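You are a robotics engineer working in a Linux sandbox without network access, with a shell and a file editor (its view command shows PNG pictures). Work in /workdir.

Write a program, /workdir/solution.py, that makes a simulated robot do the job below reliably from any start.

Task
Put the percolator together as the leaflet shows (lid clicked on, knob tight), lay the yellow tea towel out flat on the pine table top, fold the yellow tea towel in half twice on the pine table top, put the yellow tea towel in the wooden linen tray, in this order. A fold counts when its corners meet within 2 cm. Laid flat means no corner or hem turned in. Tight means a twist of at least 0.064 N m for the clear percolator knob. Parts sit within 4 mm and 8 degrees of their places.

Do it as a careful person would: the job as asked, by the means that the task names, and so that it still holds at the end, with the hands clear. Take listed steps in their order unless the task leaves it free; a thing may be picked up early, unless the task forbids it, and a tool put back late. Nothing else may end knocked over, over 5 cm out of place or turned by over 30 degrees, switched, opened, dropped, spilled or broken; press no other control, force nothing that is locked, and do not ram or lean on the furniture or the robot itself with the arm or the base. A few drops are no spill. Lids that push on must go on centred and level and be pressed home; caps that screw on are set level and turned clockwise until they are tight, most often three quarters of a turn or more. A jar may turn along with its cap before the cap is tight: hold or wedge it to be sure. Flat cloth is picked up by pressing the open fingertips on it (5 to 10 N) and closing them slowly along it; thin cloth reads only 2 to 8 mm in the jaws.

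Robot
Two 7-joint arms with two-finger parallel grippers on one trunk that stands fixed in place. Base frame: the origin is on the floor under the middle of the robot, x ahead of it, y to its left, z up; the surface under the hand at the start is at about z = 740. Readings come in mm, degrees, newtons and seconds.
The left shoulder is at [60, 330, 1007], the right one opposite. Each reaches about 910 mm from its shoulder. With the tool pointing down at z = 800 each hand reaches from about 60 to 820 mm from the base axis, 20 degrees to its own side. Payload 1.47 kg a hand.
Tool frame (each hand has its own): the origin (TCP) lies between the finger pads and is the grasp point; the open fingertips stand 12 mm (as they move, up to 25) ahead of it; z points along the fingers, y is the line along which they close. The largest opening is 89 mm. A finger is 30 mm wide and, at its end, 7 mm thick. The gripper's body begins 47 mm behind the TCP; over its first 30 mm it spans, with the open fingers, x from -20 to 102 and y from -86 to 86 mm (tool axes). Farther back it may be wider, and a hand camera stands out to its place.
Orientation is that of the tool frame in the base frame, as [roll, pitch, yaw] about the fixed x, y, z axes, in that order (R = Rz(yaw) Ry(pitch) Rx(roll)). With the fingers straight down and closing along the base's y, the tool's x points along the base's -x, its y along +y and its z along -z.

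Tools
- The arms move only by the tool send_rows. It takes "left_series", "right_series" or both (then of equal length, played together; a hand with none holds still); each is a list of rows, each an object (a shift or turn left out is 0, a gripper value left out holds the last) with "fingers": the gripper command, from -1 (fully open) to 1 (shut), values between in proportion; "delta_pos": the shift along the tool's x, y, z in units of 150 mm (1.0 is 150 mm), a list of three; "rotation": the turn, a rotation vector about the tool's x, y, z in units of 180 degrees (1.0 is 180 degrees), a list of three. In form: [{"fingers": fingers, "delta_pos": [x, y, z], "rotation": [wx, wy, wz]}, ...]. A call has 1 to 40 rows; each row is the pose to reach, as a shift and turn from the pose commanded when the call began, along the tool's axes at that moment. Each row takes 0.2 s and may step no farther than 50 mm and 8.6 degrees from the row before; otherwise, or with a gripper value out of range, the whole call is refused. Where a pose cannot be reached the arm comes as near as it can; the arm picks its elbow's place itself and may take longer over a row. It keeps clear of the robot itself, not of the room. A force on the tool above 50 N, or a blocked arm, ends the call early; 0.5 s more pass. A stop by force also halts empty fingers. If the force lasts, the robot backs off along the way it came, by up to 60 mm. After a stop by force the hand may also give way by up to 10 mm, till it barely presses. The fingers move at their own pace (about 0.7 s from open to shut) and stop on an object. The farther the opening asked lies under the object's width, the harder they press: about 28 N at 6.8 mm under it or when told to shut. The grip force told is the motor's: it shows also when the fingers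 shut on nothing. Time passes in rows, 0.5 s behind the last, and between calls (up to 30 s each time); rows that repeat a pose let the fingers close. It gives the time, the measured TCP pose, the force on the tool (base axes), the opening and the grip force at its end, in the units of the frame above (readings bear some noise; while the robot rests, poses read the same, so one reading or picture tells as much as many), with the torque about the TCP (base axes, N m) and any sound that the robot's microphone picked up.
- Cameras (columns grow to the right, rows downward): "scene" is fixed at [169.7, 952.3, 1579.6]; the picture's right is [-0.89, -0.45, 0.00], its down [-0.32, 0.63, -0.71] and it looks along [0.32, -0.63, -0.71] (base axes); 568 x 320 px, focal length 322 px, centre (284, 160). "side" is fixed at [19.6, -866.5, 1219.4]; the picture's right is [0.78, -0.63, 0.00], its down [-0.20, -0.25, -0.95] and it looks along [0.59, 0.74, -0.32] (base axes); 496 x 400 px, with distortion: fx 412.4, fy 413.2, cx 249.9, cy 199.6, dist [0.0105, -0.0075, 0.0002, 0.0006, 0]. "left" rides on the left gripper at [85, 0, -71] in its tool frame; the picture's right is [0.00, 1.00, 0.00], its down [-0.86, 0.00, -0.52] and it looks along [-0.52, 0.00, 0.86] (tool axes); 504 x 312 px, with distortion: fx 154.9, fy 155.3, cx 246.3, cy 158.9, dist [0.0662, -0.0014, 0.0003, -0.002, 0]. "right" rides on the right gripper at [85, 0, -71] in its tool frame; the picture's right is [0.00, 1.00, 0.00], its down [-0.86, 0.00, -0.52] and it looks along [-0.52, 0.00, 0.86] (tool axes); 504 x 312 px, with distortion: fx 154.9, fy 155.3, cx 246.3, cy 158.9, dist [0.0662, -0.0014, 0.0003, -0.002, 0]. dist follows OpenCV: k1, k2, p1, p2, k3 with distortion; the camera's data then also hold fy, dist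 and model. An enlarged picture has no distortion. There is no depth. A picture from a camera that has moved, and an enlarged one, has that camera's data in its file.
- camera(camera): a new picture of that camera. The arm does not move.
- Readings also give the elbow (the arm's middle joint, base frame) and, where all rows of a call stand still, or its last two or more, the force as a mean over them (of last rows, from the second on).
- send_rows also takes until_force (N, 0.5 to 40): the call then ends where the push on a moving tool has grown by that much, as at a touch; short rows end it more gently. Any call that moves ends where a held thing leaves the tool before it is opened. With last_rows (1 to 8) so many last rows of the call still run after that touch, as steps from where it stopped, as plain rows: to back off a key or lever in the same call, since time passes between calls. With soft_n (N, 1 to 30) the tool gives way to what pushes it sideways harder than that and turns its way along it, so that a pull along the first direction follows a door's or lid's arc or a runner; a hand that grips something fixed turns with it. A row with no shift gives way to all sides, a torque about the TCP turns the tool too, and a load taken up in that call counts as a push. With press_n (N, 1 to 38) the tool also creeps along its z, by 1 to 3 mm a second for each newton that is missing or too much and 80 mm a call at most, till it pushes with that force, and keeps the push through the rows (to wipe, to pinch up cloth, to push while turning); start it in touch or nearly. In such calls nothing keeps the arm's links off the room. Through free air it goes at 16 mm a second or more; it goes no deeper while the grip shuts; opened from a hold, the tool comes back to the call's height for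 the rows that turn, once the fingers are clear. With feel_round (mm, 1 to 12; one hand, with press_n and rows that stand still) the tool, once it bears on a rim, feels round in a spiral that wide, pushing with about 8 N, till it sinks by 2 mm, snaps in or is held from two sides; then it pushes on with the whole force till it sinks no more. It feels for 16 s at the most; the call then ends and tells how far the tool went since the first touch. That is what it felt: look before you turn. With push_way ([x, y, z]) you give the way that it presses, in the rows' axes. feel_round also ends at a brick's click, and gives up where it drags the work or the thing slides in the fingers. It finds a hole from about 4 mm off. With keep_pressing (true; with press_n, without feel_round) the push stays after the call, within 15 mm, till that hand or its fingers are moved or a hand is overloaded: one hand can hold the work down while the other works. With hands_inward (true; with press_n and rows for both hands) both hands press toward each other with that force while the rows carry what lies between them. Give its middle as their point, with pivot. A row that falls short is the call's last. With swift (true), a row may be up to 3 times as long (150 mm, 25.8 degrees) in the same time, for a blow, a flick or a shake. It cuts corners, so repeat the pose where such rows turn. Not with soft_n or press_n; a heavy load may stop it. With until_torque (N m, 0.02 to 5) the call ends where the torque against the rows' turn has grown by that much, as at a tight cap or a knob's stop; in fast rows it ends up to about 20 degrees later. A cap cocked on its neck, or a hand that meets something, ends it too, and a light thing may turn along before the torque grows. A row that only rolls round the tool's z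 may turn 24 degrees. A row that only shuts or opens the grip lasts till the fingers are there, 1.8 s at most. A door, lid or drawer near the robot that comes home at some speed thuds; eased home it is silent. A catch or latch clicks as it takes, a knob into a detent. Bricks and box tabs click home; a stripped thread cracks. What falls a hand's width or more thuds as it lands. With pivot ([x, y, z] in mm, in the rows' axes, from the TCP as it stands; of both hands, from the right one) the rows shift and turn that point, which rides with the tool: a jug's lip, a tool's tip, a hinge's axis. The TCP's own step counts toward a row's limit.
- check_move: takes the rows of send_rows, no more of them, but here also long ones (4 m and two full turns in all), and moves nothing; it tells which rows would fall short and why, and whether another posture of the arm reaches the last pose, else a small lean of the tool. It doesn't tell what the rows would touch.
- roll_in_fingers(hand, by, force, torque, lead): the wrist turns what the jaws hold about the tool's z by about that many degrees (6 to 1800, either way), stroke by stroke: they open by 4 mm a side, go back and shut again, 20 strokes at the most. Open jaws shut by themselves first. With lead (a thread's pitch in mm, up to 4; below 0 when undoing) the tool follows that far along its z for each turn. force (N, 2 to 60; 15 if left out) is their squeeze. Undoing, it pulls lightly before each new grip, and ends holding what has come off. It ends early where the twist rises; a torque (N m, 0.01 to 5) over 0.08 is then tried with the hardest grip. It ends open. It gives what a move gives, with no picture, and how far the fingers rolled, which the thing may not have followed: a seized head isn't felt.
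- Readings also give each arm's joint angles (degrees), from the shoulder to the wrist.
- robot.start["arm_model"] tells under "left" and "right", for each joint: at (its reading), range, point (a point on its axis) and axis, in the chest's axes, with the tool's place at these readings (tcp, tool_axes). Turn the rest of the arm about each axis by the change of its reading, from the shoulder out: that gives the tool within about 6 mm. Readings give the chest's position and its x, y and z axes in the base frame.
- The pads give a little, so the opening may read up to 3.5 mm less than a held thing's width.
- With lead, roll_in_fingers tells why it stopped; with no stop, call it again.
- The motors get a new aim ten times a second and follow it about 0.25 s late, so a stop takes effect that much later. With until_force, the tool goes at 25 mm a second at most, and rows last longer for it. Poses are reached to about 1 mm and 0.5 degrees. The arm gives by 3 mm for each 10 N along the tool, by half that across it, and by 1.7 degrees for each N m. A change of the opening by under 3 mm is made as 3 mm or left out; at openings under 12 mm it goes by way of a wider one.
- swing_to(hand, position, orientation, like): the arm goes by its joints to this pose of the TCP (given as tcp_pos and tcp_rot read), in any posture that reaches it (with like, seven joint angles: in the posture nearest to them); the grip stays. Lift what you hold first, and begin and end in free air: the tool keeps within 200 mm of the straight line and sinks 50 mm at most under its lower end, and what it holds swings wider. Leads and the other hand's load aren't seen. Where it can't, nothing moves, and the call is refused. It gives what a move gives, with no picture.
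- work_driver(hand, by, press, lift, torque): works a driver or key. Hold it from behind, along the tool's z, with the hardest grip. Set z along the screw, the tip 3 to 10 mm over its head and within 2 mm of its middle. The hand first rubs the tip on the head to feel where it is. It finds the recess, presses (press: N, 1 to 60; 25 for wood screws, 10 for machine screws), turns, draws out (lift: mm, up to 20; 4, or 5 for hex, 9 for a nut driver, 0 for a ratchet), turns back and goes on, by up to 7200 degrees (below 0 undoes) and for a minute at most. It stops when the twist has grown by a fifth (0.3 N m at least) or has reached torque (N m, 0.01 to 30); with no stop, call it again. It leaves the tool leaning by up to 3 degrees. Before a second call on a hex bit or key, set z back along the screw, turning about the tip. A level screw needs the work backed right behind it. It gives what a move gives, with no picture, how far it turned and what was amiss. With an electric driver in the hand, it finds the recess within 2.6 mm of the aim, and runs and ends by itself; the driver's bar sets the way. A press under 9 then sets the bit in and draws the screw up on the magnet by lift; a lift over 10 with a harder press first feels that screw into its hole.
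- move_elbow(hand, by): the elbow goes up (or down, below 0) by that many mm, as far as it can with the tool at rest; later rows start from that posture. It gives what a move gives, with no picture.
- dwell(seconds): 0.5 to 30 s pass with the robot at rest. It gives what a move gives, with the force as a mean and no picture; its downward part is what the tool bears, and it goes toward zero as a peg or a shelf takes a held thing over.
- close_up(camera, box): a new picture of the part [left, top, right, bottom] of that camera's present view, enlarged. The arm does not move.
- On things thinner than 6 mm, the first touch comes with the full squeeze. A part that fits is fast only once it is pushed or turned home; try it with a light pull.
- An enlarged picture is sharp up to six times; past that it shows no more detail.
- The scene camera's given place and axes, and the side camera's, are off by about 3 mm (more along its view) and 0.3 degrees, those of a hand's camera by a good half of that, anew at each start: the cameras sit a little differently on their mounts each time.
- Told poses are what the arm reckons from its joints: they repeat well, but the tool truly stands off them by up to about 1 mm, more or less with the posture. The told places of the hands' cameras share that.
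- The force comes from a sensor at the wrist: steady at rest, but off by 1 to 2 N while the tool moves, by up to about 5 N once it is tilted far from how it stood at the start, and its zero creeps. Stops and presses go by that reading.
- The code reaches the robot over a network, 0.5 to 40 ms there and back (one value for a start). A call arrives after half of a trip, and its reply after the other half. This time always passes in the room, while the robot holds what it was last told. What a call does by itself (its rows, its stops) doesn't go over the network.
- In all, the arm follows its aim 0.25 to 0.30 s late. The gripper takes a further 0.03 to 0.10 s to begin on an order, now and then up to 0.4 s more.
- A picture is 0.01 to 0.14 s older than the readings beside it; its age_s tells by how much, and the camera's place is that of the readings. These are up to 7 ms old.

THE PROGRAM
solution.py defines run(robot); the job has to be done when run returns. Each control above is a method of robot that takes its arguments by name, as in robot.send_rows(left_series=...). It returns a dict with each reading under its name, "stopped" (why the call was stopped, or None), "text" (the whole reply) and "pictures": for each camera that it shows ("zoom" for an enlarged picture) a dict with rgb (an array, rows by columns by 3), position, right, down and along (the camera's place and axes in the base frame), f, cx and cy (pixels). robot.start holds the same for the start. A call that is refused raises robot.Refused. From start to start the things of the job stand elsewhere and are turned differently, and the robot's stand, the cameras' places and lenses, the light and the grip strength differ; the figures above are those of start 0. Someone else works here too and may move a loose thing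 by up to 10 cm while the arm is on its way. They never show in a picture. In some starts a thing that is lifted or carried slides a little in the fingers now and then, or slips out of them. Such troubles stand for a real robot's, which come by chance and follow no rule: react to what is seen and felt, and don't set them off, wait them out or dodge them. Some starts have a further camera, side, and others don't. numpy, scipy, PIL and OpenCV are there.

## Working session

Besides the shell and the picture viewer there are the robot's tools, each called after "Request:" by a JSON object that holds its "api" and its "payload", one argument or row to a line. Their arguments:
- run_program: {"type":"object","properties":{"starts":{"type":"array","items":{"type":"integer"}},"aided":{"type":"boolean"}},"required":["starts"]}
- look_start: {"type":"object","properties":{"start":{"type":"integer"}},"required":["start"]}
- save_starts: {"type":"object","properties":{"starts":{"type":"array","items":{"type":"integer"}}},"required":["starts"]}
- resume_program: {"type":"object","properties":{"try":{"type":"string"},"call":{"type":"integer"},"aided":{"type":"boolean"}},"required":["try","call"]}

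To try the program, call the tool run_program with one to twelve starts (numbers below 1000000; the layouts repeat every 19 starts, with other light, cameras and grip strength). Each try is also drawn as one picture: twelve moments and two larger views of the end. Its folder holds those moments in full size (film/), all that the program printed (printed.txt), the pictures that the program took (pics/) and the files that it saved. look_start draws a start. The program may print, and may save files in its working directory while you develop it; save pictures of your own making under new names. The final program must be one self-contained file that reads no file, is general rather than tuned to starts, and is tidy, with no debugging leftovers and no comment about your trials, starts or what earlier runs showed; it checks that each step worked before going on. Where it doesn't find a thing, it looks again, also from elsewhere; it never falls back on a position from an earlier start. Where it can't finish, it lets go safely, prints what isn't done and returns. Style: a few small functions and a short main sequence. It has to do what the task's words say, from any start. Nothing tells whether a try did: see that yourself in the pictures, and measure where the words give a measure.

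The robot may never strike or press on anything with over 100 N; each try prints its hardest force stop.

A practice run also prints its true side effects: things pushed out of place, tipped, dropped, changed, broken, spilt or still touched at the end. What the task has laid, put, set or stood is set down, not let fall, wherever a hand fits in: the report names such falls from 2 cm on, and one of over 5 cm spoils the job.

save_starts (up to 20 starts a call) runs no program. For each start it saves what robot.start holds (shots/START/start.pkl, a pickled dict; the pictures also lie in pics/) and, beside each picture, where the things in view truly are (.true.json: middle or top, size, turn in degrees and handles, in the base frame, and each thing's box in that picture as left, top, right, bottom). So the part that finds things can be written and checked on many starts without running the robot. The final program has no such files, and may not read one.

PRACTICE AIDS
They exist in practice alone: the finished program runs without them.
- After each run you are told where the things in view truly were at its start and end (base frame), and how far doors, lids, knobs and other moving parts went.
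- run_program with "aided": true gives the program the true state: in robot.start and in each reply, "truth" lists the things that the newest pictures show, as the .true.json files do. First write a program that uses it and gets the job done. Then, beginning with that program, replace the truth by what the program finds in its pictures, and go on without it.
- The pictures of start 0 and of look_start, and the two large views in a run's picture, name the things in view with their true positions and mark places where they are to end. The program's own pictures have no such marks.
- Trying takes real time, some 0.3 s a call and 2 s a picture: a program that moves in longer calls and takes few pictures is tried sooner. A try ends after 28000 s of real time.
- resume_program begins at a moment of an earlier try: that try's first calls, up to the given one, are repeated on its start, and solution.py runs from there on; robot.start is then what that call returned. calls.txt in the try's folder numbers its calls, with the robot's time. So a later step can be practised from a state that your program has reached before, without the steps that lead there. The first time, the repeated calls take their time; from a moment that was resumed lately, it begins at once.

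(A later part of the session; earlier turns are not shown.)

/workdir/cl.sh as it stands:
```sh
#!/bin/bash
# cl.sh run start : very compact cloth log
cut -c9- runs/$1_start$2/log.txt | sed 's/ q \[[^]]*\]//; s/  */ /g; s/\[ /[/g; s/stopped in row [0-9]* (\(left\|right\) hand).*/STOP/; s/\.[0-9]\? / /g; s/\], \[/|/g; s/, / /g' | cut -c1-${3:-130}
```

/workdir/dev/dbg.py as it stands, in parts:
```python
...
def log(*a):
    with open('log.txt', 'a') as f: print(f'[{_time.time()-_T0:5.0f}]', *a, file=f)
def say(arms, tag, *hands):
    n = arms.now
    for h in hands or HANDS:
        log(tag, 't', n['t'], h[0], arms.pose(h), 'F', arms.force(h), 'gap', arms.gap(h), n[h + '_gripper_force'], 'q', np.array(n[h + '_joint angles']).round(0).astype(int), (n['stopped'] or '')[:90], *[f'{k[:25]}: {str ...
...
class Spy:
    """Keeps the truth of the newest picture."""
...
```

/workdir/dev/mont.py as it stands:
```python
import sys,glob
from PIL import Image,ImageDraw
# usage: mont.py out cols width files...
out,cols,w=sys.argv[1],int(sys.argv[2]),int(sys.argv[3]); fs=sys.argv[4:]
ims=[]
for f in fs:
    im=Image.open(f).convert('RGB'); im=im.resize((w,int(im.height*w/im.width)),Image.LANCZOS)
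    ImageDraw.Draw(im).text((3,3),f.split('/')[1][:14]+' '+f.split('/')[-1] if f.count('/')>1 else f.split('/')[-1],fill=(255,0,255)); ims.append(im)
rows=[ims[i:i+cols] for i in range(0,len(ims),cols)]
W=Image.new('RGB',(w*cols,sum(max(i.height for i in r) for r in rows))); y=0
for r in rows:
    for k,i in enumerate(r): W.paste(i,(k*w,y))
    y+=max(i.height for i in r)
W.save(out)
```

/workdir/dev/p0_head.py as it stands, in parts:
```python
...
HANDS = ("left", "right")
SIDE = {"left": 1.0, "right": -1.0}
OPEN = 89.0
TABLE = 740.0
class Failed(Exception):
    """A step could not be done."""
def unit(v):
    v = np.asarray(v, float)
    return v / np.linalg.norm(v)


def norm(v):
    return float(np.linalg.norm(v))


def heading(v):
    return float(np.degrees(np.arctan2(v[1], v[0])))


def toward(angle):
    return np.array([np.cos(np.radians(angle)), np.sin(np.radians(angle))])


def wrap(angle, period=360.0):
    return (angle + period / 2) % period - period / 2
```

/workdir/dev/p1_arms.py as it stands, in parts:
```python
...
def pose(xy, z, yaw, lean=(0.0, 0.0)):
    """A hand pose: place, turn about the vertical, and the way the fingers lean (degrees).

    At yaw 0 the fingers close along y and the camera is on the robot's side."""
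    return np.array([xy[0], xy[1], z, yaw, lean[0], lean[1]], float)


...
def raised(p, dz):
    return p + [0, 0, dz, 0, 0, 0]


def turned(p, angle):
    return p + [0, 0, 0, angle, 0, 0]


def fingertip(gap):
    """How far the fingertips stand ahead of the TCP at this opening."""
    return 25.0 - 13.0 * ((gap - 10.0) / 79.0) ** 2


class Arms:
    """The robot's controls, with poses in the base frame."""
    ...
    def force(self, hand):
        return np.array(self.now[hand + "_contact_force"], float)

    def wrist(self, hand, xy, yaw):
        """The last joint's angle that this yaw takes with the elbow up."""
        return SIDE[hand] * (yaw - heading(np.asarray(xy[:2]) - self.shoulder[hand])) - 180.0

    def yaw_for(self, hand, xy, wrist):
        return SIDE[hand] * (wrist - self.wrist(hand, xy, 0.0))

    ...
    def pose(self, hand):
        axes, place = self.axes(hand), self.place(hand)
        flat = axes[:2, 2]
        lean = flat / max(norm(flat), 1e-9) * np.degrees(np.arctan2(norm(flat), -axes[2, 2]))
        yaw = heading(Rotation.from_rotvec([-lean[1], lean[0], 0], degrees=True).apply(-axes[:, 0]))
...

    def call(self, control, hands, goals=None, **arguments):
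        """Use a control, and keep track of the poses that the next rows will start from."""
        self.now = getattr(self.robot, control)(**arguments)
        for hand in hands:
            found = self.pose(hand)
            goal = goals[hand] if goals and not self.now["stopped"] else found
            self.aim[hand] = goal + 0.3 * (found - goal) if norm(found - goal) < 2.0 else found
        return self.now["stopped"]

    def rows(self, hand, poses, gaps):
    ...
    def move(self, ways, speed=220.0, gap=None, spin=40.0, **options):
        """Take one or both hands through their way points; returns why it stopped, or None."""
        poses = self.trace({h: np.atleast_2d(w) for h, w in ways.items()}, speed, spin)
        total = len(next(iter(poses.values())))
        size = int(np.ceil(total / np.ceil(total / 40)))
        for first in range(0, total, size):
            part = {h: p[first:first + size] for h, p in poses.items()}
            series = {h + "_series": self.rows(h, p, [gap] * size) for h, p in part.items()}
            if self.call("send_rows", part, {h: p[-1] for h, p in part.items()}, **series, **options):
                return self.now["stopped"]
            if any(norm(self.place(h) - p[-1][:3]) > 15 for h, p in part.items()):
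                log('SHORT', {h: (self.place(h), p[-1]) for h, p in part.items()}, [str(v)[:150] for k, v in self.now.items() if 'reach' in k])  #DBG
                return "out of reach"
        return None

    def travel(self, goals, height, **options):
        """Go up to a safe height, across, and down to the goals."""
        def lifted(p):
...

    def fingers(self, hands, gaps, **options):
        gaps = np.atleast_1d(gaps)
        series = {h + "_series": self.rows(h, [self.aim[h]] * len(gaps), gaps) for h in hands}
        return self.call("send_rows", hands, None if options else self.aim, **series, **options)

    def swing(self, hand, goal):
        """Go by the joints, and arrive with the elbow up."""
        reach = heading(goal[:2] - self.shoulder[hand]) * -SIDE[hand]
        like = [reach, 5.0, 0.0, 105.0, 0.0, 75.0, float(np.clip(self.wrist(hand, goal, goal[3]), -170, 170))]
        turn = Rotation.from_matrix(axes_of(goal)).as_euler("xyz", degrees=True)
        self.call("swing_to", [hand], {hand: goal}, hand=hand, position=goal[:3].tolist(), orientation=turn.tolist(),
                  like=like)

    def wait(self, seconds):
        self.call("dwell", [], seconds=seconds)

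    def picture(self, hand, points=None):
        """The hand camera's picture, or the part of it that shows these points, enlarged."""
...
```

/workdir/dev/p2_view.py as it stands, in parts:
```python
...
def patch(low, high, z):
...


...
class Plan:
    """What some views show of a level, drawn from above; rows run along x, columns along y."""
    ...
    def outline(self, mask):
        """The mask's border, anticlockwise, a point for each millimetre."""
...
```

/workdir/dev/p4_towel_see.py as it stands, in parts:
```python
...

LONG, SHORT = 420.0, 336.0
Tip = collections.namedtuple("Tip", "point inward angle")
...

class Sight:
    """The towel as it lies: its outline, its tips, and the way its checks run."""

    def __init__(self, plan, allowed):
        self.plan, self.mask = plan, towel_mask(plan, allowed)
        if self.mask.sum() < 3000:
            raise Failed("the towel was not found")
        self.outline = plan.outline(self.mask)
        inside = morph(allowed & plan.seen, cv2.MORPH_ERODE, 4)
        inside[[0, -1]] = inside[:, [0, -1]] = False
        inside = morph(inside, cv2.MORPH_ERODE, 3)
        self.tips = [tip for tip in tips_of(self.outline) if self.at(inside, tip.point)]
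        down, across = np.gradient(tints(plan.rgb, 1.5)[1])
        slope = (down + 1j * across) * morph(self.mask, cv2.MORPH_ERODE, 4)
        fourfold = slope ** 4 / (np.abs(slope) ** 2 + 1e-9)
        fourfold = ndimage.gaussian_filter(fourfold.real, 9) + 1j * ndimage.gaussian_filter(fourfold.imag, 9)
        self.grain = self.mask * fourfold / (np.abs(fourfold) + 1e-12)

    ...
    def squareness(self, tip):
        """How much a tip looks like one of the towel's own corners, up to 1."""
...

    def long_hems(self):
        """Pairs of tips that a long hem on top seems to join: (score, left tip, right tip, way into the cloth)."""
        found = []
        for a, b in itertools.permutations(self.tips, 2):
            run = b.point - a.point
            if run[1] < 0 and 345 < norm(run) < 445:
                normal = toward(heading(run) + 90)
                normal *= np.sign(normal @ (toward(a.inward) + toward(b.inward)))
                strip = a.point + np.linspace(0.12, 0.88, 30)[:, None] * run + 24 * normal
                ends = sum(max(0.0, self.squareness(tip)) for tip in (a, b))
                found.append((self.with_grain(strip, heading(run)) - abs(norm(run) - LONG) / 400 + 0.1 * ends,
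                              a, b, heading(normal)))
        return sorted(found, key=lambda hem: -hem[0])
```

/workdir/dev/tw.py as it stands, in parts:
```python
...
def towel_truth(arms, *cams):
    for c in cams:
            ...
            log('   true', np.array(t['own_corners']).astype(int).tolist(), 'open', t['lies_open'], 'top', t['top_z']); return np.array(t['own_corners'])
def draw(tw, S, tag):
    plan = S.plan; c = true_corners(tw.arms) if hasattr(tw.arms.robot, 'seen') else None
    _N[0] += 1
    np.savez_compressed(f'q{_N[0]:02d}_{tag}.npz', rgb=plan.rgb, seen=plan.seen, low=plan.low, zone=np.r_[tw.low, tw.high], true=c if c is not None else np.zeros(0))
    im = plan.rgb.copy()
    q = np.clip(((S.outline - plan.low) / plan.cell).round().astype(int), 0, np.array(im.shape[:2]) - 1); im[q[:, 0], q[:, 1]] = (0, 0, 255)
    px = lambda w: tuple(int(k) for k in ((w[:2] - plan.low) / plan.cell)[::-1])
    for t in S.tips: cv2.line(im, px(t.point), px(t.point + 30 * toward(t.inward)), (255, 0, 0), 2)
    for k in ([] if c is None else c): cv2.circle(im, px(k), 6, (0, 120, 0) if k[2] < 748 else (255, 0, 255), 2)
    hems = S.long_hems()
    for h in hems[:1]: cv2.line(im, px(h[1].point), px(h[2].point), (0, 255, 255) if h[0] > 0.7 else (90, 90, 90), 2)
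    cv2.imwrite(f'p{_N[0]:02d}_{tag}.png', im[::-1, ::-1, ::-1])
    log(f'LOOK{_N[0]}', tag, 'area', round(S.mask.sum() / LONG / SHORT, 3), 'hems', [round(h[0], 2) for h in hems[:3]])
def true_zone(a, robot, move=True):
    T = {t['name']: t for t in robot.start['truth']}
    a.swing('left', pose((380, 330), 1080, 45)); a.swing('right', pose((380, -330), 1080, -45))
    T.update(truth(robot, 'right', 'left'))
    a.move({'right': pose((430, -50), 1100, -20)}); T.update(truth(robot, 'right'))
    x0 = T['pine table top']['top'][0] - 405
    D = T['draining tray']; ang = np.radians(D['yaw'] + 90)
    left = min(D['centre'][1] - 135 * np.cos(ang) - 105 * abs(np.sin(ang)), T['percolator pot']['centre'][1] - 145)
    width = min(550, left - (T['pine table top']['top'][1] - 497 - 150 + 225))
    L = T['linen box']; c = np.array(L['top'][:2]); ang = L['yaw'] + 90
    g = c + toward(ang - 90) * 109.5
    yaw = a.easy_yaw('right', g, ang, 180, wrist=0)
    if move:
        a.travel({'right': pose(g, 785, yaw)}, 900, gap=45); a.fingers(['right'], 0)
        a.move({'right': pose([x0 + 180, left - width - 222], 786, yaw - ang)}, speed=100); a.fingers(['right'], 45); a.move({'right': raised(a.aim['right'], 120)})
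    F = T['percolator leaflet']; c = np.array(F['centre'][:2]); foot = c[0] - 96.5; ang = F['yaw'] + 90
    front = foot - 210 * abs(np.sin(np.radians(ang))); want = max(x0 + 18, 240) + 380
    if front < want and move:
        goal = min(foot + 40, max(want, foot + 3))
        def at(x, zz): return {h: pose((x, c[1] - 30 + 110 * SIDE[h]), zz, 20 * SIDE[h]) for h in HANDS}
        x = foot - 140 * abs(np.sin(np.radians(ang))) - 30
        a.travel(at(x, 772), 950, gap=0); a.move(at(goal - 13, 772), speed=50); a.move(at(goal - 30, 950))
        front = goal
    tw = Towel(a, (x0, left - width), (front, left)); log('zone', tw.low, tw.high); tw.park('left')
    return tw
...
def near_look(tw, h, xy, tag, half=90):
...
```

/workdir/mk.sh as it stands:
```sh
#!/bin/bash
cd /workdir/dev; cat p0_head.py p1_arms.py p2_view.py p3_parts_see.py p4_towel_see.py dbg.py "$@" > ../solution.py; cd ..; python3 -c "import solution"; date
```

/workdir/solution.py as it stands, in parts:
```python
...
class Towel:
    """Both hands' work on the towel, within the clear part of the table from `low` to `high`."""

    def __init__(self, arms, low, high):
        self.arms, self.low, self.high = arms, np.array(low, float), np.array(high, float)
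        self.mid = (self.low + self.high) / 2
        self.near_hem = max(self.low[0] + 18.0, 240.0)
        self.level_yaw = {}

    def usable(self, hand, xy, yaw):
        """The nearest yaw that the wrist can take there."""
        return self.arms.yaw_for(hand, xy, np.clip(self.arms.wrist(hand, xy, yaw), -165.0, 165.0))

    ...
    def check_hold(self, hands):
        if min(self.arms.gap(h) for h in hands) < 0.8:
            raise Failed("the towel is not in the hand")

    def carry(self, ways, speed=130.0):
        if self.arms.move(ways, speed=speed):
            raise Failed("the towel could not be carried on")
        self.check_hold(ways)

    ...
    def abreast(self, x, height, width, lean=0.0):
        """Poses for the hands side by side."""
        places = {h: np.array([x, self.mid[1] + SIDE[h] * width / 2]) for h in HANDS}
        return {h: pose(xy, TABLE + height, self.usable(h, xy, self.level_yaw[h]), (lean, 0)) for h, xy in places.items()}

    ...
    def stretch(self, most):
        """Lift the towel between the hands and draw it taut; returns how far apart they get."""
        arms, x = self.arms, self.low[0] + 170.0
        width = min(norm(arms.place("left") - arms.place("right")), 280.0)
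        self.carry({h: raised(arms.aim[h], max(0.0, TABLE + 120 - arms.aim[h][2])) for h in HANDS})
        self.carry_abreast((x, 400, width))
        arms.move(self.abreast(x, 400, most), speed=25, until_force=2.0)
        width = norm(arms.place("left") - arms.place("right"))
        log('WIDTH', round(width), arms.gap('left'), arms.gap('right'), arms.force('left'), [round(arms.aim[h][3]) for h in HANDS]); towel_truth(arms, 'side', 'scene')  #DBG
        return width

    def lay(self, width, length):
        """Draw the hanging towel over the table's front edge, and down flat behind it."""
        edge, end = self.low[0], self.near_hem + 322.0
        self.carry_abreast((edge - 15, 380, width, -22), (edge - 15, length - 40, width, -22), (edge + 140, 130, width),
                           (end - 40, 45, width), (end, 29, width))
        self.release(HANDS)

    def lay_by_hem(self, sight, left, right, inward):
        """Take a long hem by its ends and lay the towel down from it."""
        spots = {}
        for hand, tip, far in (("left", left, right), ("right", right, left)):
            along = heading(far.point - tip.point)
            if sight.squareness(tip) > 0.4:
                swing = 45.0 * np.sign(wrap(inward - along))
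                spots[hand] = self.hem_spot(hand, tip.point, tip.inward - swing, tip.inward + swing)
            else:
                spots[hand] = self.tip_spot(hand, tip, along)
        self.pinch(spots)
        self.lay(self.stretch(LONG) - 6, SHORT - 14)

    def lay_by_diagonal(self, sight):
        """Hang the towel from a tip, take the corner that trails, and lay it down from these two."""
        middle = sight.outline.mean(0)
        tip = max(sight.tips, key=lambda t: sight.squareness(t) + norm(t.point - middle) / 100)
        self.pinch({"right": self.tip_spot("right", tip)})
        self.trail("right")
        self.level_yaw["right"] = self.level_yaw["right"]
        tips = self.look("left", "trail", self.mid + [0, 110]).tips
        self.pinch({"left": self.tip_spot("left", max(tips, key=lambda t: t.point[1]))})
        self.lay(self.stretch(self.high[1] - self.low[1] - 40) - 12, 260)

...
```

View /workdir/m0.png

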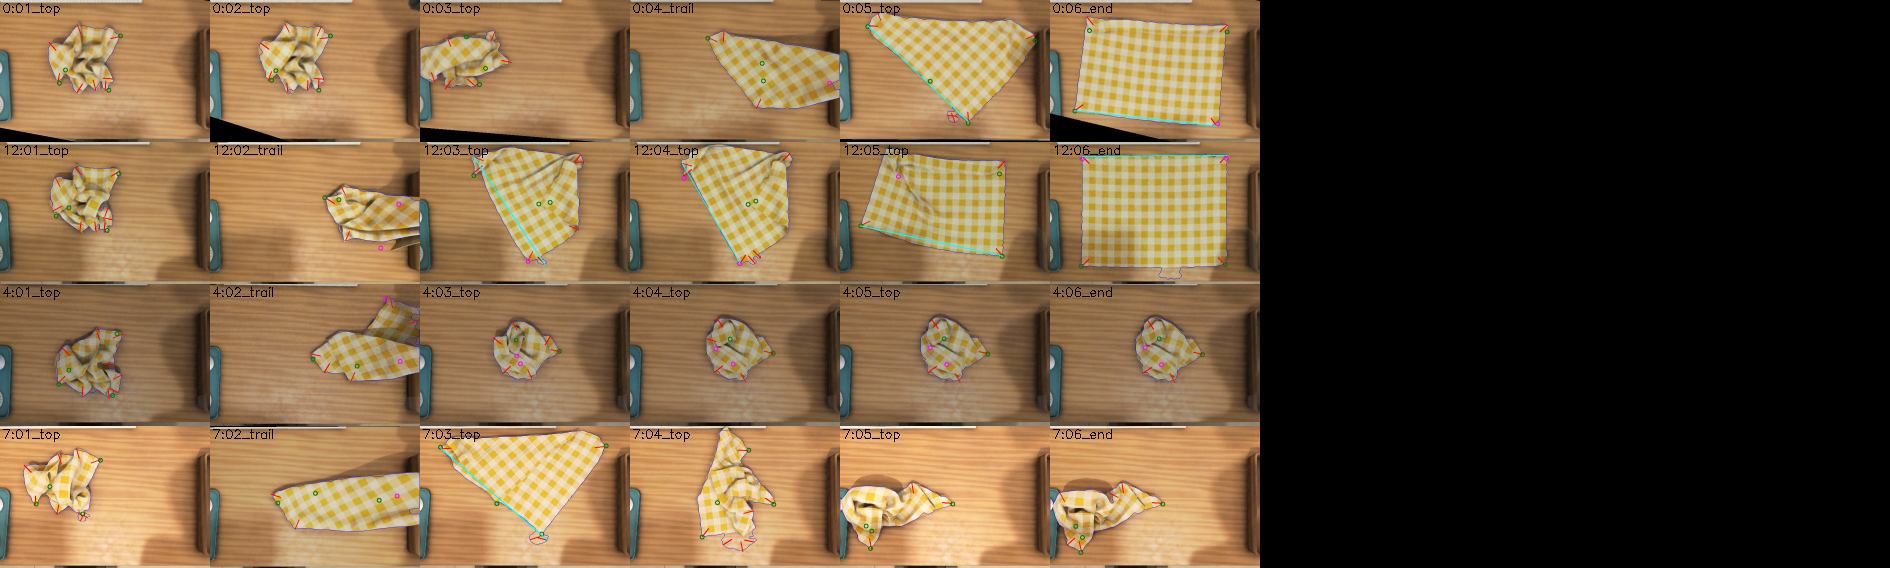

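```bash
cd /workdir; cp dev/p6_towel.py dev/old_p6.py; python3 - <<'EOF'
s=open('dev/p4_towel_see.py').read()
s=s.replace("LONG, SHORT = 420.0, 336.0","LONG, SHORT = 435.0, 340.0").replace("345 < norm(run) < 445","350 < norm(run) < 460")
s=s.replace('''class Sight:
''','''def corners_of(outline):
    """Where the outline's four sides meet: near left, near right, far right, far left."""
    box = cv2.boxPoints(cv2.minAreaRect(outline.astype(np.float32)))
    box = box[np.argsort([(heading(p - box.mean(0)) - 90) % 360 for p in box])]
    lines = []
    for a, b in zip(box, np.roll(box, -1, 0)):
        along, inward = ((outline - a) @ toward(heading(b - a) + turn) for turn in (0, 90))
        side = outline[(np.abs(along / norm(b - a) - 0.5) < 0.38) & (inward < 35)]
        if len(side) < 30:
            return box
        dx, dy, x, y = cv2.fitLine(side.astype(np.float32), cv2.DIST_HUBER, 0, 0.01, 0.01).ravel()
        lines.append([-dy, dx, dx * y - dy * x])
    pairs = np.stack([np.roll(lines, 1, 0), lines], 1)
    return np.linalg.solve(pairs[..., :2], pairs[..., 2:])[..., 0]


class Sight:
''')
s=s.replace('''        self.outline = plan.outline(self.mask)
''','''        self.outline = plan.outline(self.mask)
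        self.corners = corners_of(self.outline)
''')
s=s.replace('''    def long_hems(self):''','''    def is_box(self, width, depth, slack):
        """Whether it lies square before the robot with this size, nothing missing and nothing sticking out."""
        sides = np.roll(self.corners, -1, 0) - self.corners
        sizes = np.linalg.norm(sides, axis=1) - [width, depth, width, depth]
        askew = max(abs(wrap(heading(side), 90.0)) for side in sides)
        shape = self.corners.astype(np.float32)
        stray = max(abs(cv2.pointPolygonTest(shape, point.tolist(), True)) for point in self.outline[::3])
        missing = np.linalg.norm(self.outline[:, None] - self.corners, axis=2).min(0).max()
        log('   box', width, depth, 'sizes', sizes, 'askew', round(askew), 'stray', round(stray, 1), 'missing', round(missing, 1)) if np.abs(sizes).max() < 50 else 0  #DBG
        return max(np.abs(sizes).max(), stray, missing) < slack and askew < 15

    def long_hems(self):''')
open('dev/p4_towel_see.py','w').write(s)
s=open('dev/p1_arms.py').read()
s=s.replace('''    def fingers(self, hands, gaps, **options):
        gaps = np.atleast_1d(gaps)
        series = {h + "_series": self.rows(h, [self.aim[h]] * len(gaps), gaps) for h in hands}
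        return self.call("send_rows", hands, None if options else self.aim, **series, **options)
''','''    def fingers(self, hands, gaps, **options):
        gaps = np.atleast_1d(gaps)
        series = {h + "_series": self.rows(h, [self.aim[h]] * len(gaps), gaps) for h in hands}
        return self.call("send_rows", hands, None if options else self.aim, **series, **options)

    def work_fingers(self, strokes, press):
        """Open or shut slowly while pressing down; a stroke is (first gap, last gap, the hand's shift meanwhile)."""
        count = int(max(abs(last - first) for first, last, _ in strokes.values()) / 5)
        shares = np.clip(np.arange(count + 4) / count, 0, 1)
        series = {h + "_series": self.rows(h, [shifted(self.aim[h], share * shift) for share in shares],
                                           first + (last - first) * np.r_[0, shares[:-1]])
                  for h, (first, last, shift) in strokes.items()}
        self.call("send_rows", strokes, **series, press_n=press)
''')
s=s.replace('''def turned(p, angle):''','''def shifted(p, xy):
    return p + [xy[0], xy[1], 0, 0, 0, 0]


def turned(p, angle):''')
open('dev/p1_arms.py','w').write(s)
EOF
cat > dev/p6_towel.py <<'EOF'
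# ---------------------------------------------------------------- handling the towel

LAYER = 1.35
BITE = 31.0
Spot = collections.namedtuple("Spot", "pose gap shift")


def tip_spot(tip):
    """A grip across a pointed place, with a finger on each side of it."""
    return Spot(pose(tip.point + 26 * toward(tip.inward), TABLE + fingertip(80), tip.inward), 80.0, np.zeros(2))


def edge_spot(point, inward, bite, layers):
    """A grip of an edge: one finger holds the cloth down, the other comes along the table and scoops it up."""
    gap, way = bite + 7.0, toward(inward)
    tilt = LAYER * layers / (gap + 7)
    middle = point + (bite - gap / 2 - tilt * fingertip(gap)) * way
    return Spot(pose(middle, TABLE + fingertip(gap), inward + 90, np.degrees(tilt) * way), gap, (gap / 2 - 1) * way)


class Towel:
    """Both hands' work on the towel, within the clear part of the table from `low` to `high`."""

    def __init__(self, arms, low, high):
        self.arms, self.low, self.high = arms, np.array(low, float), np.array(high, float)
        self.mid = (self.low + self.high) / 2
        self.near_hem = max(self.low[0] + 15.0, min(self.high[0] - 372.0, 290.0))
        self.level_yaw, self.tried = {}, []

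    def usable(self, hand, xy, yaw):
        """The nearest yaw that the wrist can take there."""
        return self.arms.yaw_for(hand, xy, np.clip(self.arms.wrist(hand, xy, yaw), -165.0, 165.0))

    def park(self, *hands):
        goals = {h: pose((330, 450 * SIDE[h]), TABLE + 340, 70 * SIDE[h]) for h in hands}
        self.arms.travel(goals, TABLE + 260, gap=OPEN)
        for hand, goal in goals.items():
            self.arms.swing(hand, goal)

    def sight(self, low, high):
        plan = Plan([self.arms.picture("left", patch(low, high, TABLE))], low, high, TABLE + 2)
        sight = Sight(plan, (plan.xy[..., 0] > self.low[0] + 2) & (plan.xy[..., 0] < self.high[0] - 2))
        draw(self, sight)  #DBG
        return sight

    def look(self, across=0.0):
        xy = np.array([self.low[0] + 210.0, max(self.mid[1] + across, -40.0)])
        self.arms.travel({"left": pose(xy, TABLE + 380, self.usable("left", xy, 0.0), (-8, 0))}, TABLE + 260, gap=OPEN)
        return self.sight(self.low - [10, 40], self.high + [10, 40])

    def facing(self, hand, spot, span):
        """The spot, turned so that the wrist can later point the cloth's `span` at the other hand."""
        turn = wrap(-90.0 * SIDE[hand] - span)

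        def strain(p):
            beyond = max(0.0, abs(self.arms.wrist(hand, p, p[3])) - 165.0)
            return 50 * beyond + abs(SIDE[hand] * (p[3] + turn) - 60.0)

        best = min((turned(spot.pose, 180.0 * k) for k in range(-4, 5)), key=strain)
        self.level_yaw[hand] = best[3] + turn
        return spot._replace(pose=best)

    def pinch(self, spots):
        arms = self.arms
        self.tried += [spot.pose[:2] for spot in spots.values()]
        if arms.travel({h: raised(s.pose, 60) for h, s in spots.items()}, TABLE + 200):
            raise Failed("the towel is out of reach")
        for hand, spot in spots.items():
            arms.fingers([hand], spot.gap)
        arms.move({h: raised(s.pose, 25) for h, s in spots.items()}, speed=100)
        arms.move({h: raised(s.pose, 2) for h, s in spots.items()}, speed=25, until_force=7)
        arms.work_fingers({h: (s.gap, s.gap + 1e-3, np.zeros(2)) for h, s in spots.items()}, 7) if 0 else None
        series = {h + "_series": arms.rows(h, [arms.aim[h]] * 4, [None] * 4) for h in spots}
        arms.call("send_rows", spots, **series, press_n=7)
        arms.work_fingers({h: (s.gap, 0.0, s.shift) for h, s in spots.items()}, 7)
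        say(arms, 'shut', *spots); towel_truth(arms, 'left')  #DBG
        self.carry({h: raised(arms.aim[h], 20) for h in spots}, speed=60)

    def carry(self, ways, speed=130.0):
        if self.arms.move(ways, speed=speed):
            raise Failed("the towel could not be carried on")
        if min(self.arms.gap(h) for h in ways) < 0.8:
            raise Failed("the towel is not in the hand")

    def smooth_out(self, way):
        """Let go, and stroke the pinched-up ends out along this way without touching what lies flat."""
        arms = self.arms
        say(arms, 'placed'); towel_truth(arms, 'left')  #DBG
        arms.fingers(HANDS, 21.0)
        ends = {h: shifted(arms.aim[h], 42 * way) for h in HANDS}
        arms.move({h: [end, raised(end, 70)] for h, end in ends.items()}, speed=80)

    def let_go(self):
        """Lower whatever the hands hold, and open them."""
        arms = self.arms
        holding = [h for h in HANDS if 0.8 < arms.gap(h) < 20]
        for hand in holding:
            place = arms.aim[hand]
            if place[2] > TABLE + 70:
                xy = np.clip(place[:2], self.mid - [60, 150], self.mid + [60, 150])
                arms.move({hand: [pose(xy, place[2], self.usable(hand, xy, place[3])),
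                                  pose(xy, TABLE + 55, self.usable(hand, xy, place[3]))]})
        arms.fingers(HANDS, 50.0)

    # ---- spreading

    def trail(self):
        """Let the towel hang from the right hand, then draw it over the table: its lowest corner comes last."""
        arms = self.arms

        def at(across, height, lean):
            xy = np.array([self.low[0] + 200.0, self.mid[1] + across])
            return pose(xy, TABLE + height, self.usable("right", xy, -30.0), lean * unit(xy - arms.shoulder["right"]))

        self.carry({"right": [raised(arms.aim["right"], 200), at(190, 570, 55)]}, speed=200)
        arms.wait(1.0)
        self.carry({"right": [at(170, 520, 48), at(-130, 270, 0), at(-250, 230, 0)]})

    def abreast(self, x, height, width, lean=0.0):
        """Poses for the hands side by side."""
        places = {h: np.array([x, self.mid[1] + SIDE[h] * width / 2]) for h in HANDS}
        return {h: pose(xy, TABLE + height, self.usable(h, xy, self.level_yaw[h]), (lean, 0)) for h, xy in places.items()}

    def carry_abreast(self, *stations):
        way = [self.abreast(*station) for station in stations]
        self.carry({h: [poses[h] for poses in way] for h in HANDS})

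    def stretch(self, most):
        """Lift the towel between the hands and draw it taut; returns how far apart they get."""
        arms, x = self.arms, self.low[0] + 170.0
        width = min(norm(arms.place("left") - arms.place("right")), 280.0)
        self.carry({h: raised(arms.aim[h], max(0.0, TABLE + 120 - arms.aim[h][2])) for h in HANDS})
        self.carry_abreast((x, 400, width))
        arms.move(self.abreast(x, 400, most), speed=25, until_force=2.0)
        width = norm(arms.place("left") - arms.place("right"))
        log('WIDTH', round(width), arms.gap('left'), arms.gap('right'), arms.force('left'), [round(arms.aim[h][3]) for h in HANDS])  #DBG
        return width

    def lay(self, width, length):
        """Draw the hanging towel over the table's front edge, and down flat behind it."""
        edge, end = self.low[0], self.near_hem + length
        self.carry_abreast((edge - 15, 380, width, -22), (edge - 15, length - 28, width, -22), (edge + 140, 130, width),
                           (end - 40, 50, width), (end, 31, width))
        self.smooth_out(toward(0))

    def lay_by_hem(self, sight, left, right, inward):
        """Take a long hem by its ends and lay the towel down from it."""
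        spots = {}
        for hand, tip, other in (("left", left, right), ("right", right, left)):
            along, spot = heading(other.point - tip.point), tip_spot(tip)
            if sight.squareness(tip) > 0.4:
                swing = 45.0 * np.sign(wrap(inward - along))
                spot = edge_spot(tip.point + 16 * toward(tip.inward - swing), tip.inward + swing, BITE, 1)
            spots[hand] = self.facing(hand, spot, along)
        log('HEM', [round(s.gap) for s in spots.values()], round(inward))  #DBG
        self.pinch(spots)
        self.lay(self.stretch(LONG) - 6, SHORT - BITE)

    def lay_by_diagonal(self, sight):
        """Hang the towel from a tip, take the corner that trails, and lay it down from these two."""
        def promise(tip):
            spot = tip_spot(tip).pose[:2]
            used = sum(norm(spot - earlier) < 25 for earlier in self.tried[-3:])
            cramped = max(0.0, spot[0] - self.high[0] + 60) + max(0.0, 210 - norm(spot - self.arms.shoulder["right"]))
            return sight.squareness(tip) + norm(tip.point - sight.outline.mean(0)) / 100 - 2 * used - cramped / 5

        tip = max(sight.tips, key=promise)
        self.park("left")
        self.pinch({"right": self.facing("right", tip_spot(tip), tip.inward)})
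        self.trail()
        tip = max(self.look(110).tips, key=lambda t: t.point[1])
        self.pinch({"left": self.facing("left", tip_spot(tip), tip.inward)})
        self.lay(self.stretch(self.high[1] - self.low[1] - 40) - 12, 260)

    def spread(self, sight):
        hems = sight.long_hems()
        if hems and hems[0][0] > 0.7:
            self.lay_by_hem(sight, *hems[0][1:])
        else:
            self.lay_by_diagonal(sight)

    # ---- folding

    def fold_toward(self, sight):
        """Bring the far hem onto the near one."""
        near_left, near_right, far_right, far_left = sight.corners
        across = unit(far_right - far_left)
        starts = {"left": far_left + 16 * across, "right": far_right - 16 * across}
        ends = {"left": near_left + 16 * across, "right": near_right - 16 * across}
        way = unit(near_left + near_right - far_left - far_right)
        spots = {h: self.facing(h, edge_spot(starts[h], heading(way), BITE, 1), -90 * SIDE[h]) for h in HANDS}
        self.pinch(spots)

        def at(hand, run, height, lean):
            place = starts[hand] + run / SHORT * (ends[hand] - starts[hand])
            return pose(place - 25 * np.radians(lean) * way, TABLE + 25 + height, spots[hand].pose[3], lean * way)

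        stations = ((65, 36, 0), (SHORT / 2, SHORT / 2 - 36, 0), (SHORT - 62, 38, 15), (SHORT - BITE + F1, 9, 15))
        self.carry({h: [at(h, *station) for station in stations] for h in HANDS}, speed=80)
        self.smooth_out(way)

    def fold_across(self, sight):
        """Bring the left end onto the right one, with one hand behind the other."""
        def stand(end, way, run, height):
            """The left hand at the loose corners and the right one at the crease, leaning apart."""
            back = toward(heading(way) + 90)
            return {h: pose(end + run * way + inset * back, TABLE + 25 + height, heading(back) + yaw, lean * back)
                    for h, inset, yaw, lean in (("left", 12, 0, 3), ("right", 160, -180, -3))}

        def carry(*stands):
            self.carry({h: [s[h] for s in stands] for h in HANDS}, speed=80)

        start, end = sight.corners[:2]
        way, bite = unit(end - start), BITE + 4
        spots = {}
        for hand, p in stand(start, way, 0, 0).items():
            spot = edge_spot(p[:2], heading(way), bite, 2)
            spots[hand] = spot._replace(pose=np.r_[spot.pose[:3], p[3], spot.pose[4:] + p[4:]])
        self.arms.travel({"left": pose((300, 330), TABLE + 260, 0)}, TABLE + 260)
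        self.pinch(spots)
        crease = LONG / 2 - max(0.0, -200 - end[1])
        carry(stand(start, way, 125, 120), stand(start, way, crease - 95, 150), stand(start, way, crease, LONG / 2 - 45))
        below = self.arms.place("left")[1] - 50
        corners = self.sight(np.array([self.low[0], below - 260]), np.array([self.near_hem + 260, below])).corners
        end, way = corners[1], unit(corners[1] - corners[0])
        carry(stand(end, way, -80, 50), stand(end, way, F2 - bite, 15))
        self.smooth_out(way)
        self.arms.move({h: shifted(raised(self.arms.aim[h], 100), (0, 150 * SIDE[h])) for h in HANDS})

    def put_in(self, sight, middle, yaw):
        """Take the folded towel by its spine, draw it over the tray's far wall and down inside."""
        arms, bite = self.arms, 80.0
        near_left, near_right, far_right, far_left = sight.corners
        spine, way = (near_left + far_left) / 2, unit(near_right + far_right - near_left - far_left)
        spot = edge_spot(spine, heading(way), bite, 4)
        spot = spot._replace(pose=turned(spot.pose, -180), shift=spot.shift + BIAS * way)
        self.park("left")
        self.pinch({"right": spot})
        length, back = LONG / 2 - bite, toward(yaw + 180)

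        def at(run, height):
            return pose(middle + (run - 136.5) * back, TABLE + 31 + height, yaw - 90)

        lifted = [pose(spine + run * way, TABLE + height, spot.pose[3]) for run, height in ((110, 155), (150, 245))]
        self.carry({"right": lifted + [at(-50, 220)]})
        towel_truth(arms, 'right')  #DBG
        self.carry({"right": [at(-50, length + 12), at(30, length), at(80, 110), at(length - 20, 70),
                              at(length + 12, 35), at(length + 26, 15)]}, speed=80)
        arms.fingers(["right"], [0, 0, 0], press_n=4)
        arms.work_fingers({"right": (10.0, 86.0, 38 * back)}, 4)
        arms.move({"right": raised(arms.aim["right"], 120)}, speed=100)


EOF
sed -i '/if 0 else None/d' dev/p6_towel.py
python3 - <<'EOF'
s=open('/workdir/dev/tw.py').read()
s=s.replace("def draw(tw, S, tag):","def draw(tw, S, tag=''):")
s=s.replace("    hems = S.long_hems()\n","    hems = S.long_hems(); cv2.polylines(im, [np.array([px(k) for k in S.corners])], True, (255, 0, 255), 1)\n")
s=s.replace("min(550, left","min(530, left").replace("want = max(x0 + 18, 240) + 380","want = x0 + 15 + 375")
s=s.replace("log('zone', tw.low, tw.high); tw.park('left')","log('zone', tw.low, tw.high); tw.tray = np.array([x0 + 180, left - width - 112.5])")
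open('/workdir/dev/tw.py','w').write(s)
EOF
cat > dev/e21.py <<'EOF'
def cloth(tw, rounds=9):
    a = tw.arms; stage = 0
    tw.park('left', 'right')
    for _ in range(rounds):
        try:
            S = tw.look()
            if S.is_box(LONG, SHORT, 12): log('FOLD1'); stage = 1; tw.fold_toward(S)
            elif stage >= 1 and S.is_box(LONG, SHORT / 2 + 3, 18): log('FOLD2'); stage = 2; tw.fold_across(S)
            elif stage >= 2 and S.is_box(LONG / 2 + 3, SHORT / 2 + 3, 22):
                log('AWAY'); tw.put_in(S, tw.tray, 0.0)
                a.move({'right': pose(tw.tray + [40, 0], TABLE + 260, -20)}); near_look(tw, 'right', tw.tray, 'end', 160); log('DONE', a.now['t']); return
            else: stage = 0; tw.spread(S)
        except Failed as trouble:
            log('TROUBLE', trouble); tw.let_go()
        tw.park('right'); tw.park('left')
    tw.look()
EOF
cat > dev/v.py <<'EOF'
F1 = 8.0; F2 = 5.0; BIAS = 6.0
def run(robot):
    a = Arms(Spy(robot)); tw = Towel(a, (215, -353), (640, 197)); tw.tray = np.array([395.0, -469.0]); cloth(tw, 3)
EOF
./mk.sh p6_towel.py tw.py e21.py v.py
```

```text
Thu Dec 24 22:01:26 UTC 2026
```

Request:
{"api": "resume_program", "payload": {
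  "try": "020_start12",
  "call": 84,
  "aided": true
}}

```text
start 12: the program ran to its end; ended at 364 s after 78 calls; force stops 1, the hardest at 61 N; side effects: linen box was pushed out of place; picture: runs/037_start12/film.png
truly, at the start (base frame, mm): percolator pot middle [561.0, 339.0, 802.0], turned -48.0 degrees; pump stem middle [406.0, 251.0, 808.0], turned -87.0 degrees; grounds basket middle [399.0, 343.0, 764.0], turned -87.0 degrees; spreader plate middle [296.0, 260.0, 750.0], turned -87.0 degrees; percolator lid middle [293.0, 385.0, 756.0], turned -87.0 degrees; clear percolator knob middle [397.0, 432.0, 758.0], turned -87.0 degrees; yellow tea towel middle [452.0, -18.0, 765.0], its own corners [[366.0, -88.0, 741.0], [435.0, 27.0, 743.0], [410.0, 65.0, 742.0], [537.0, -123.0, 741.0]], 21% lying open; pine table top top [620.0, -2.0, 740.0], turned 90.0 degrees; linen box top [452.0, -253.0, 746.0], turned -83.0 degrees; wooden linen tray middle [452.0, -253.0, 762.0], turned -83.0 degrees; draining tray middle [344.0, 338.0, 746.0], turned -87.0 degrees; percolator leaflet middle [720.0, -2.0, 873.0], turned -90.0 degrees
truly, at the end (base frame, mm): percolator pot middle [561.0, 339.0, 802.0], turned -48.0 degrees; pump stem middle [406.0, 251.0, 808.0], turned -87.0 degrees; grounds basket middle [399.0, 343.0, 764.0], turned -87.0 degrees; spreader plate middle [296.0, 260.0, 750.0], turned -87.0 degrees; percolator lid middle [293.0, 385.0, 756.0], turned -87.0 degrees; clear percolator knob middle [397.0, 432.0, 758.0], turned -87.0 degrees; yellow tea towel middle [420.0, -335.0, 774.0], its own corners [[454.0, -214.0, 741.0], [410.0, -324.0, 741.0], [449.0, -327.0, 741.0], [466.0, -272.0, 741.0]], 19%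 lying open; pine table top top [620.0, -2.0, 740.0], turned 90.0 degrees; linen box top [395.0, -469.0, 746.0], turned -90.0 degrees; wooden linen tray middle [395.0, -469.0, 762.0], turned -90.0 degrees; percolator leaflet middle [720.0, -2.0, 873.0], turned -90.0 degrees; ginger tin middle [385.0, -735.0, 778.0], turned -95.0 degrees; nutmeg tin middle [465.0, -735.0, 778.0], turned -84.0 degrees
```

```bash
cd /workdir; ./cl.sh 037 12; python3 dev/mont.py m0.png 5 380 runs/037_start12/[pj]0*.png
```

```text
 true [[258 140 746|263 -292 741|584 -296 756|583 136 757]] open 1 top 757.0
LOOK1 area 0.994 hems [1.18 1.15]
 box 435 340 sizes [-0 -1 -1 -4.2] askew 1 stray 6 missing 9.0
FOLD1
shut t 226 l [564 119 766 89 -1 -0.1] F [1 0 7.2] gap 6 5 
shut t 226 r [566 -280 766 -90 -1 -0.2] F [1 0 7 ] gap 2 20 
 true [[262 141 746|264 -291 741|566 -295 756|562 134 758]] open 0.96 top 758.0
placed t 233 l [284 123 773 89 -14 0.1] F [0 0 -0.3] gap 2 19 
placed t 233 r [284 -280 773 -90 -14 0.6] F [0 0 0.4] gap 2 19 
 true [[260 141 747|260 -289 741|282 -295 764|282 139 764]] open 0.52 top 766.0
 true [[261 141 745|261 -292 743|261 -294 748|261 138 746]] open 0.52 top 754.0
LOOK2 area 0.498 hems [1.17 1.15]
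 box 435 173 sizes [2 -6 3 -6.9] askew 0 stray 4 missing 4.0
FOLD2
shut t 267 l [271 106 767 -0 3 -3.5] F [2 1 6.2] gap 2 19 
shut t 267 r [416 108 766 -179 -3 -2.8] F [-2 1 7.5] gap 2 19 
 true [[265 103 742|261 -292 743|261 -294 747|267 104 750]] open 0.49 top 759.0
 true [[435 34 745|262 -236 743|263 -238 747|265 19 921]] open 0.34 top 927.0
LOOK3 area 0.25 hems []
placed t 278 l [274 -212 779 -1 3 0 ] F [1 0 0.2] gap 2 20 
placed t 278 r [421 -215 780 -181 -2 -0.1] F [-1 -0 0.4] gap 2 19 
 true [[429 -53 765|260 -238 742|260 -240 749|270 -213 763]] open 0.26 top 777.0
SHORT {'left': (array([273.4 -229.9 779.9]) array([273.4 -254.1 849.9 -1.3 3.1 -0 ])) 'right': (array([421  -242.9 780.2]) array([
 true [[429 -57 765|260 -238 743|260 -240 747|268 -236 749]] open 0.26 top 777.0
LOOK4 area 0.243 hems []
 box 220 173 sizes [5 -6 -24 -4.6] askew 8 stray 20 missing 5.3
shut t 321 r [289 -43 765 -229 -0 -0.1] F [-1 -1 8.5] gap 6 19 
 true [[406 -47 766|255 -216 743|255 -228 745|264 -226 752]] open 0.22 top 792.0
 true [[329 -288 850|418 -351 780|432 -349 783|453 -328 799]] open 0 top 979.0
LOOK5 area 0.066 hems []
SHORT {'left': (array([359.3 -246.9 1004 ]) array([347.3 -299.8 814.8 143.5 0  0 ]))} ['row 18 (row 18: the arm would meet the oth
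TROUBLE the towel is out of reach
 true [[454 -214 741|410 -324 741|449 -327 741|466 -272 741]] open 0.19 top 816.0
LOOK6 area 0.163 hems []
```

View /workdir/m0.png

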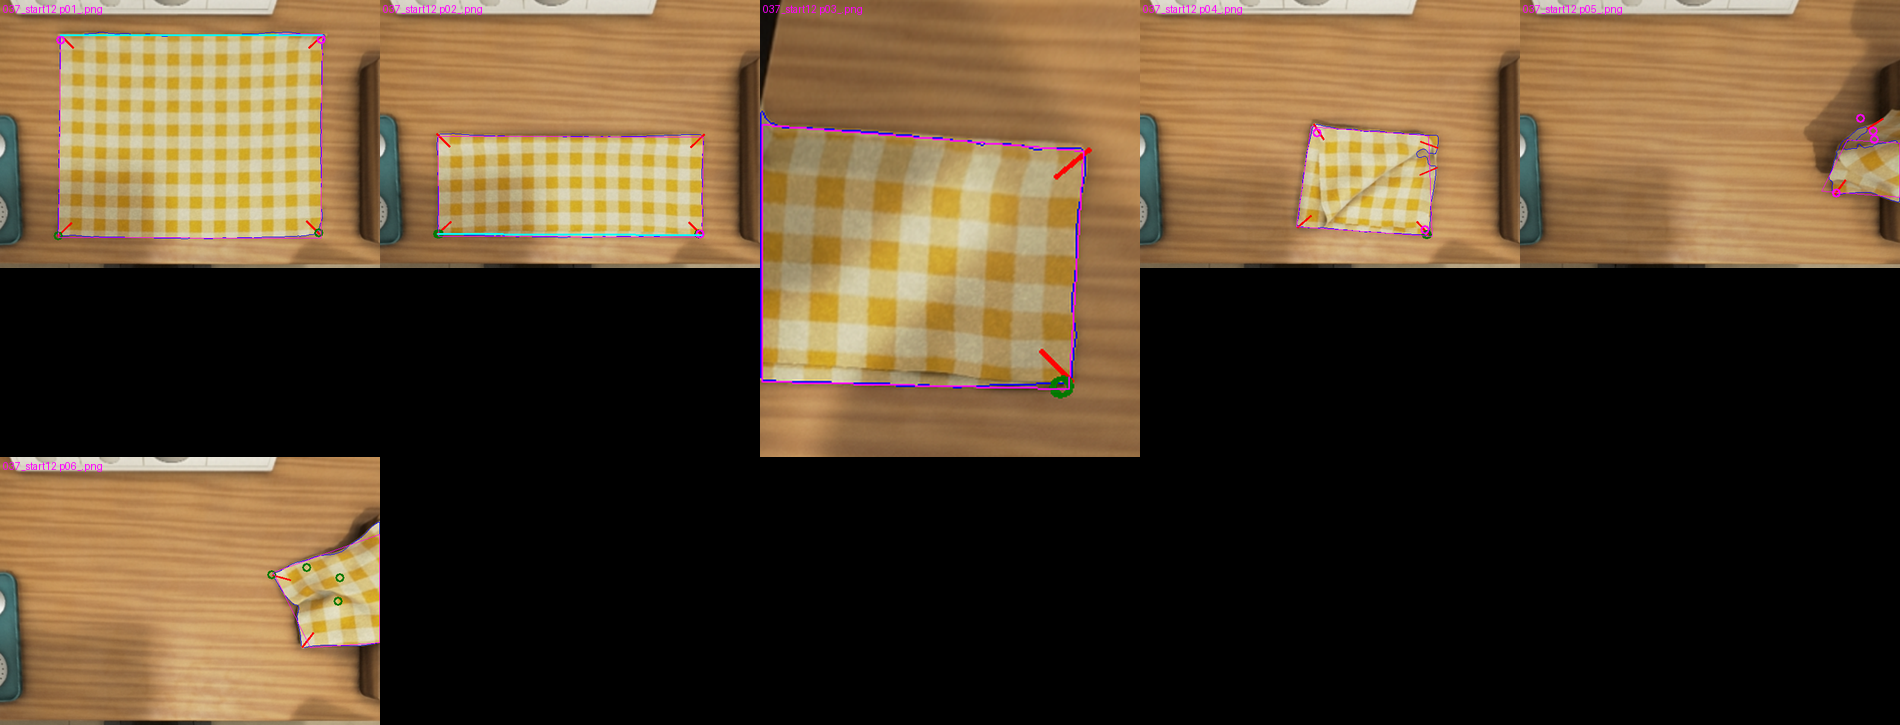

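```bash
cd /workdir; tail -28 runs/037_start12/calls.txt | cut -c1-200
```

```text
135 297.0 s camera
136 297.0 s close_up
137 301.1 s send_rows
138 301.9 s swing_to
139 308.5 s send_rows
140 309.5 s send_rows
141 310.7 s send_rows
142 312.4 s send_rows
143 313.8 s send_rows
144 321.8 s send_rows
145 321.8 s camera
146 322.9 s send_rows
147 331.1 s send_rows
148 332.6 s dwell
149 338.2 s send_rows
150 341.4 s send_rows
151 341.4 s camera
152 341.4 s close_up
153 346.2 s send_rows
154 348.2 s send_rows
155 349.5 s send_rows
156 352.1 s send_rows
157 354.5 s swing_to
158 359.2 s send_rows
159 360.8 s swing_to
160 364.4 s send_rows
161 364.4 s camera
162 364.4 s close_up
```

```bash
cd /workdir; python3 - <<'EOF'
s=open('dev/p1_arms.py').read()
s=s.replace('''        for hand in hands:
            found = self.pose(hand)
''','''        if self.now["stopped"] and "as was ask" not in self.now["stopped"] and "torque" not in self.now["stopped"]: say(self, 'STOP ' + control)  #DBG
        for hand in hands:
            found = self.pose(hand)
''')
s=s.replace("log('SHORT', {h: (self.place(h), p[-1]) for h, p in part.items()}, [str(v)[:150] for k, v in self.now.items() if 'reach' in k])","log('SHORT', [(h[0], self.place(h).astype(int), p[-1].astype(int)) for h, p in part.items()], [str(v)[8:90] for k, v in self.now.items() if 'reach' in k])")
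open('dev/p1_arms.py','w').write(s)
s=open('dev/p6_towel.py').read()
s=s.replace("LAYER = 1.35\n","")
s=s.replace("def edge_spot(point, inward, bite, layers):","def edge_spot(point, inward, bite=BITE, thickness=1.3):").replace("tilt = LAYER * layers / (gap + 7)","tilt = thickness / (gap + 7)")
s=s.replace("tip.inward + swing, BITE, 1)","tip.inward + swing)").replace("heading(way), BITE, 1)","heading(way))").replace("heading(way), bite, 2)","heading(way), bite, 0.8)").replace("heading(way), bite, 4)","heading(way), bite, 5.0)")
s=s.replace('''        crease = LONG / 2 - max(0.0, -200 - end[1])
        carry(stand(start, way, 125, 120), stand(start, way, crease - 95, 150), stand(start, way, crease, LONG / 2 - 45))
''','''        drag = max(0.0, -190 - end[1])
        carry(stand(start, way, 125, 120), stand(start, way, LONG / 2 - 95 - drag - min(drag, 40), 150),
              stand(start, way, LONG / 2 - drag, LONG / 2 - 45))
''')
open('dev/p6_towel.py','w').write(s)
s=open('dev/p1_arms.py').read()
s=s.replace("np.arange(count + 4) / count","np.arange(count + 5) / count")
open('dev/p1_arms.py','w').write(s)
EOF
grep -n "camera\|close_up" runs/037_start12/calls.txt | sed -n '1,40p' | tr '\n' ';' | cut -c1-900
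cat > dev/v.py <<'EOF'
F1 = 8.0; F2 = 5.0; BIAS = 6.0
def run(robot):
    a = Arms(Spy(robot)); tw = Towel(a, (215, -353), (640, 197)); tw.tray = np.array([395.0, -469.0]); cloth(tw, 2, 1)
EOF
sed -i 's/def cloth(tw, rounds=9):/def cloth(tw, rounds=9, stage=0):/; s/a = tw.arms; stage = 0/a = tw.arms/' dev/e21.py; ./mk.sh p6_towel.py tw.py e21.py v.py
```

```text
4:4 5.2 s camera;5:5 5.2 s camera;7:7 7.4 s camera;16:16 30.3 s camera;17:17 30.3 s close_up;26:26 53.9 s camera;27:27 53.9 s close_up;35:35 73.1 s camera;36:36 73.2 s camera;42:42 95.2 s camera;43:43 95.2 s close_up;51:51 115.4 s camera;52:52 115.4 s close_up;60:60 138.1 s camera;61:61 138.2 s camera;67:67 157.2 s camera;68:68 157.2 s close_up;76:76 176.8 s camera;77:77 176.8 s camera;83:83 194.8 s camera;84:84 194.8 s close_up;90:90 208.1 s camera;91:91 208.1 s close_up;99:99 226.8 s camera;102:102 233.8 s camera;110:110 249.1 s camera;111:111 249.2 s close_up;120:120 267.3 s camera;123:123 273.8 s camera;124:124 273.8 s close_up;126:126 278.4 s camera;135:135 297.0 s camera;136:136 297.0 s close_up;145:145 321.8 s camera;151:151 341.4 s camera;152:152 341.4 s close_up;161:161 364.4 s camera;162:162 364.4 s close_up;
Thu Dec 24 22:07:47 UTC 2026
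```

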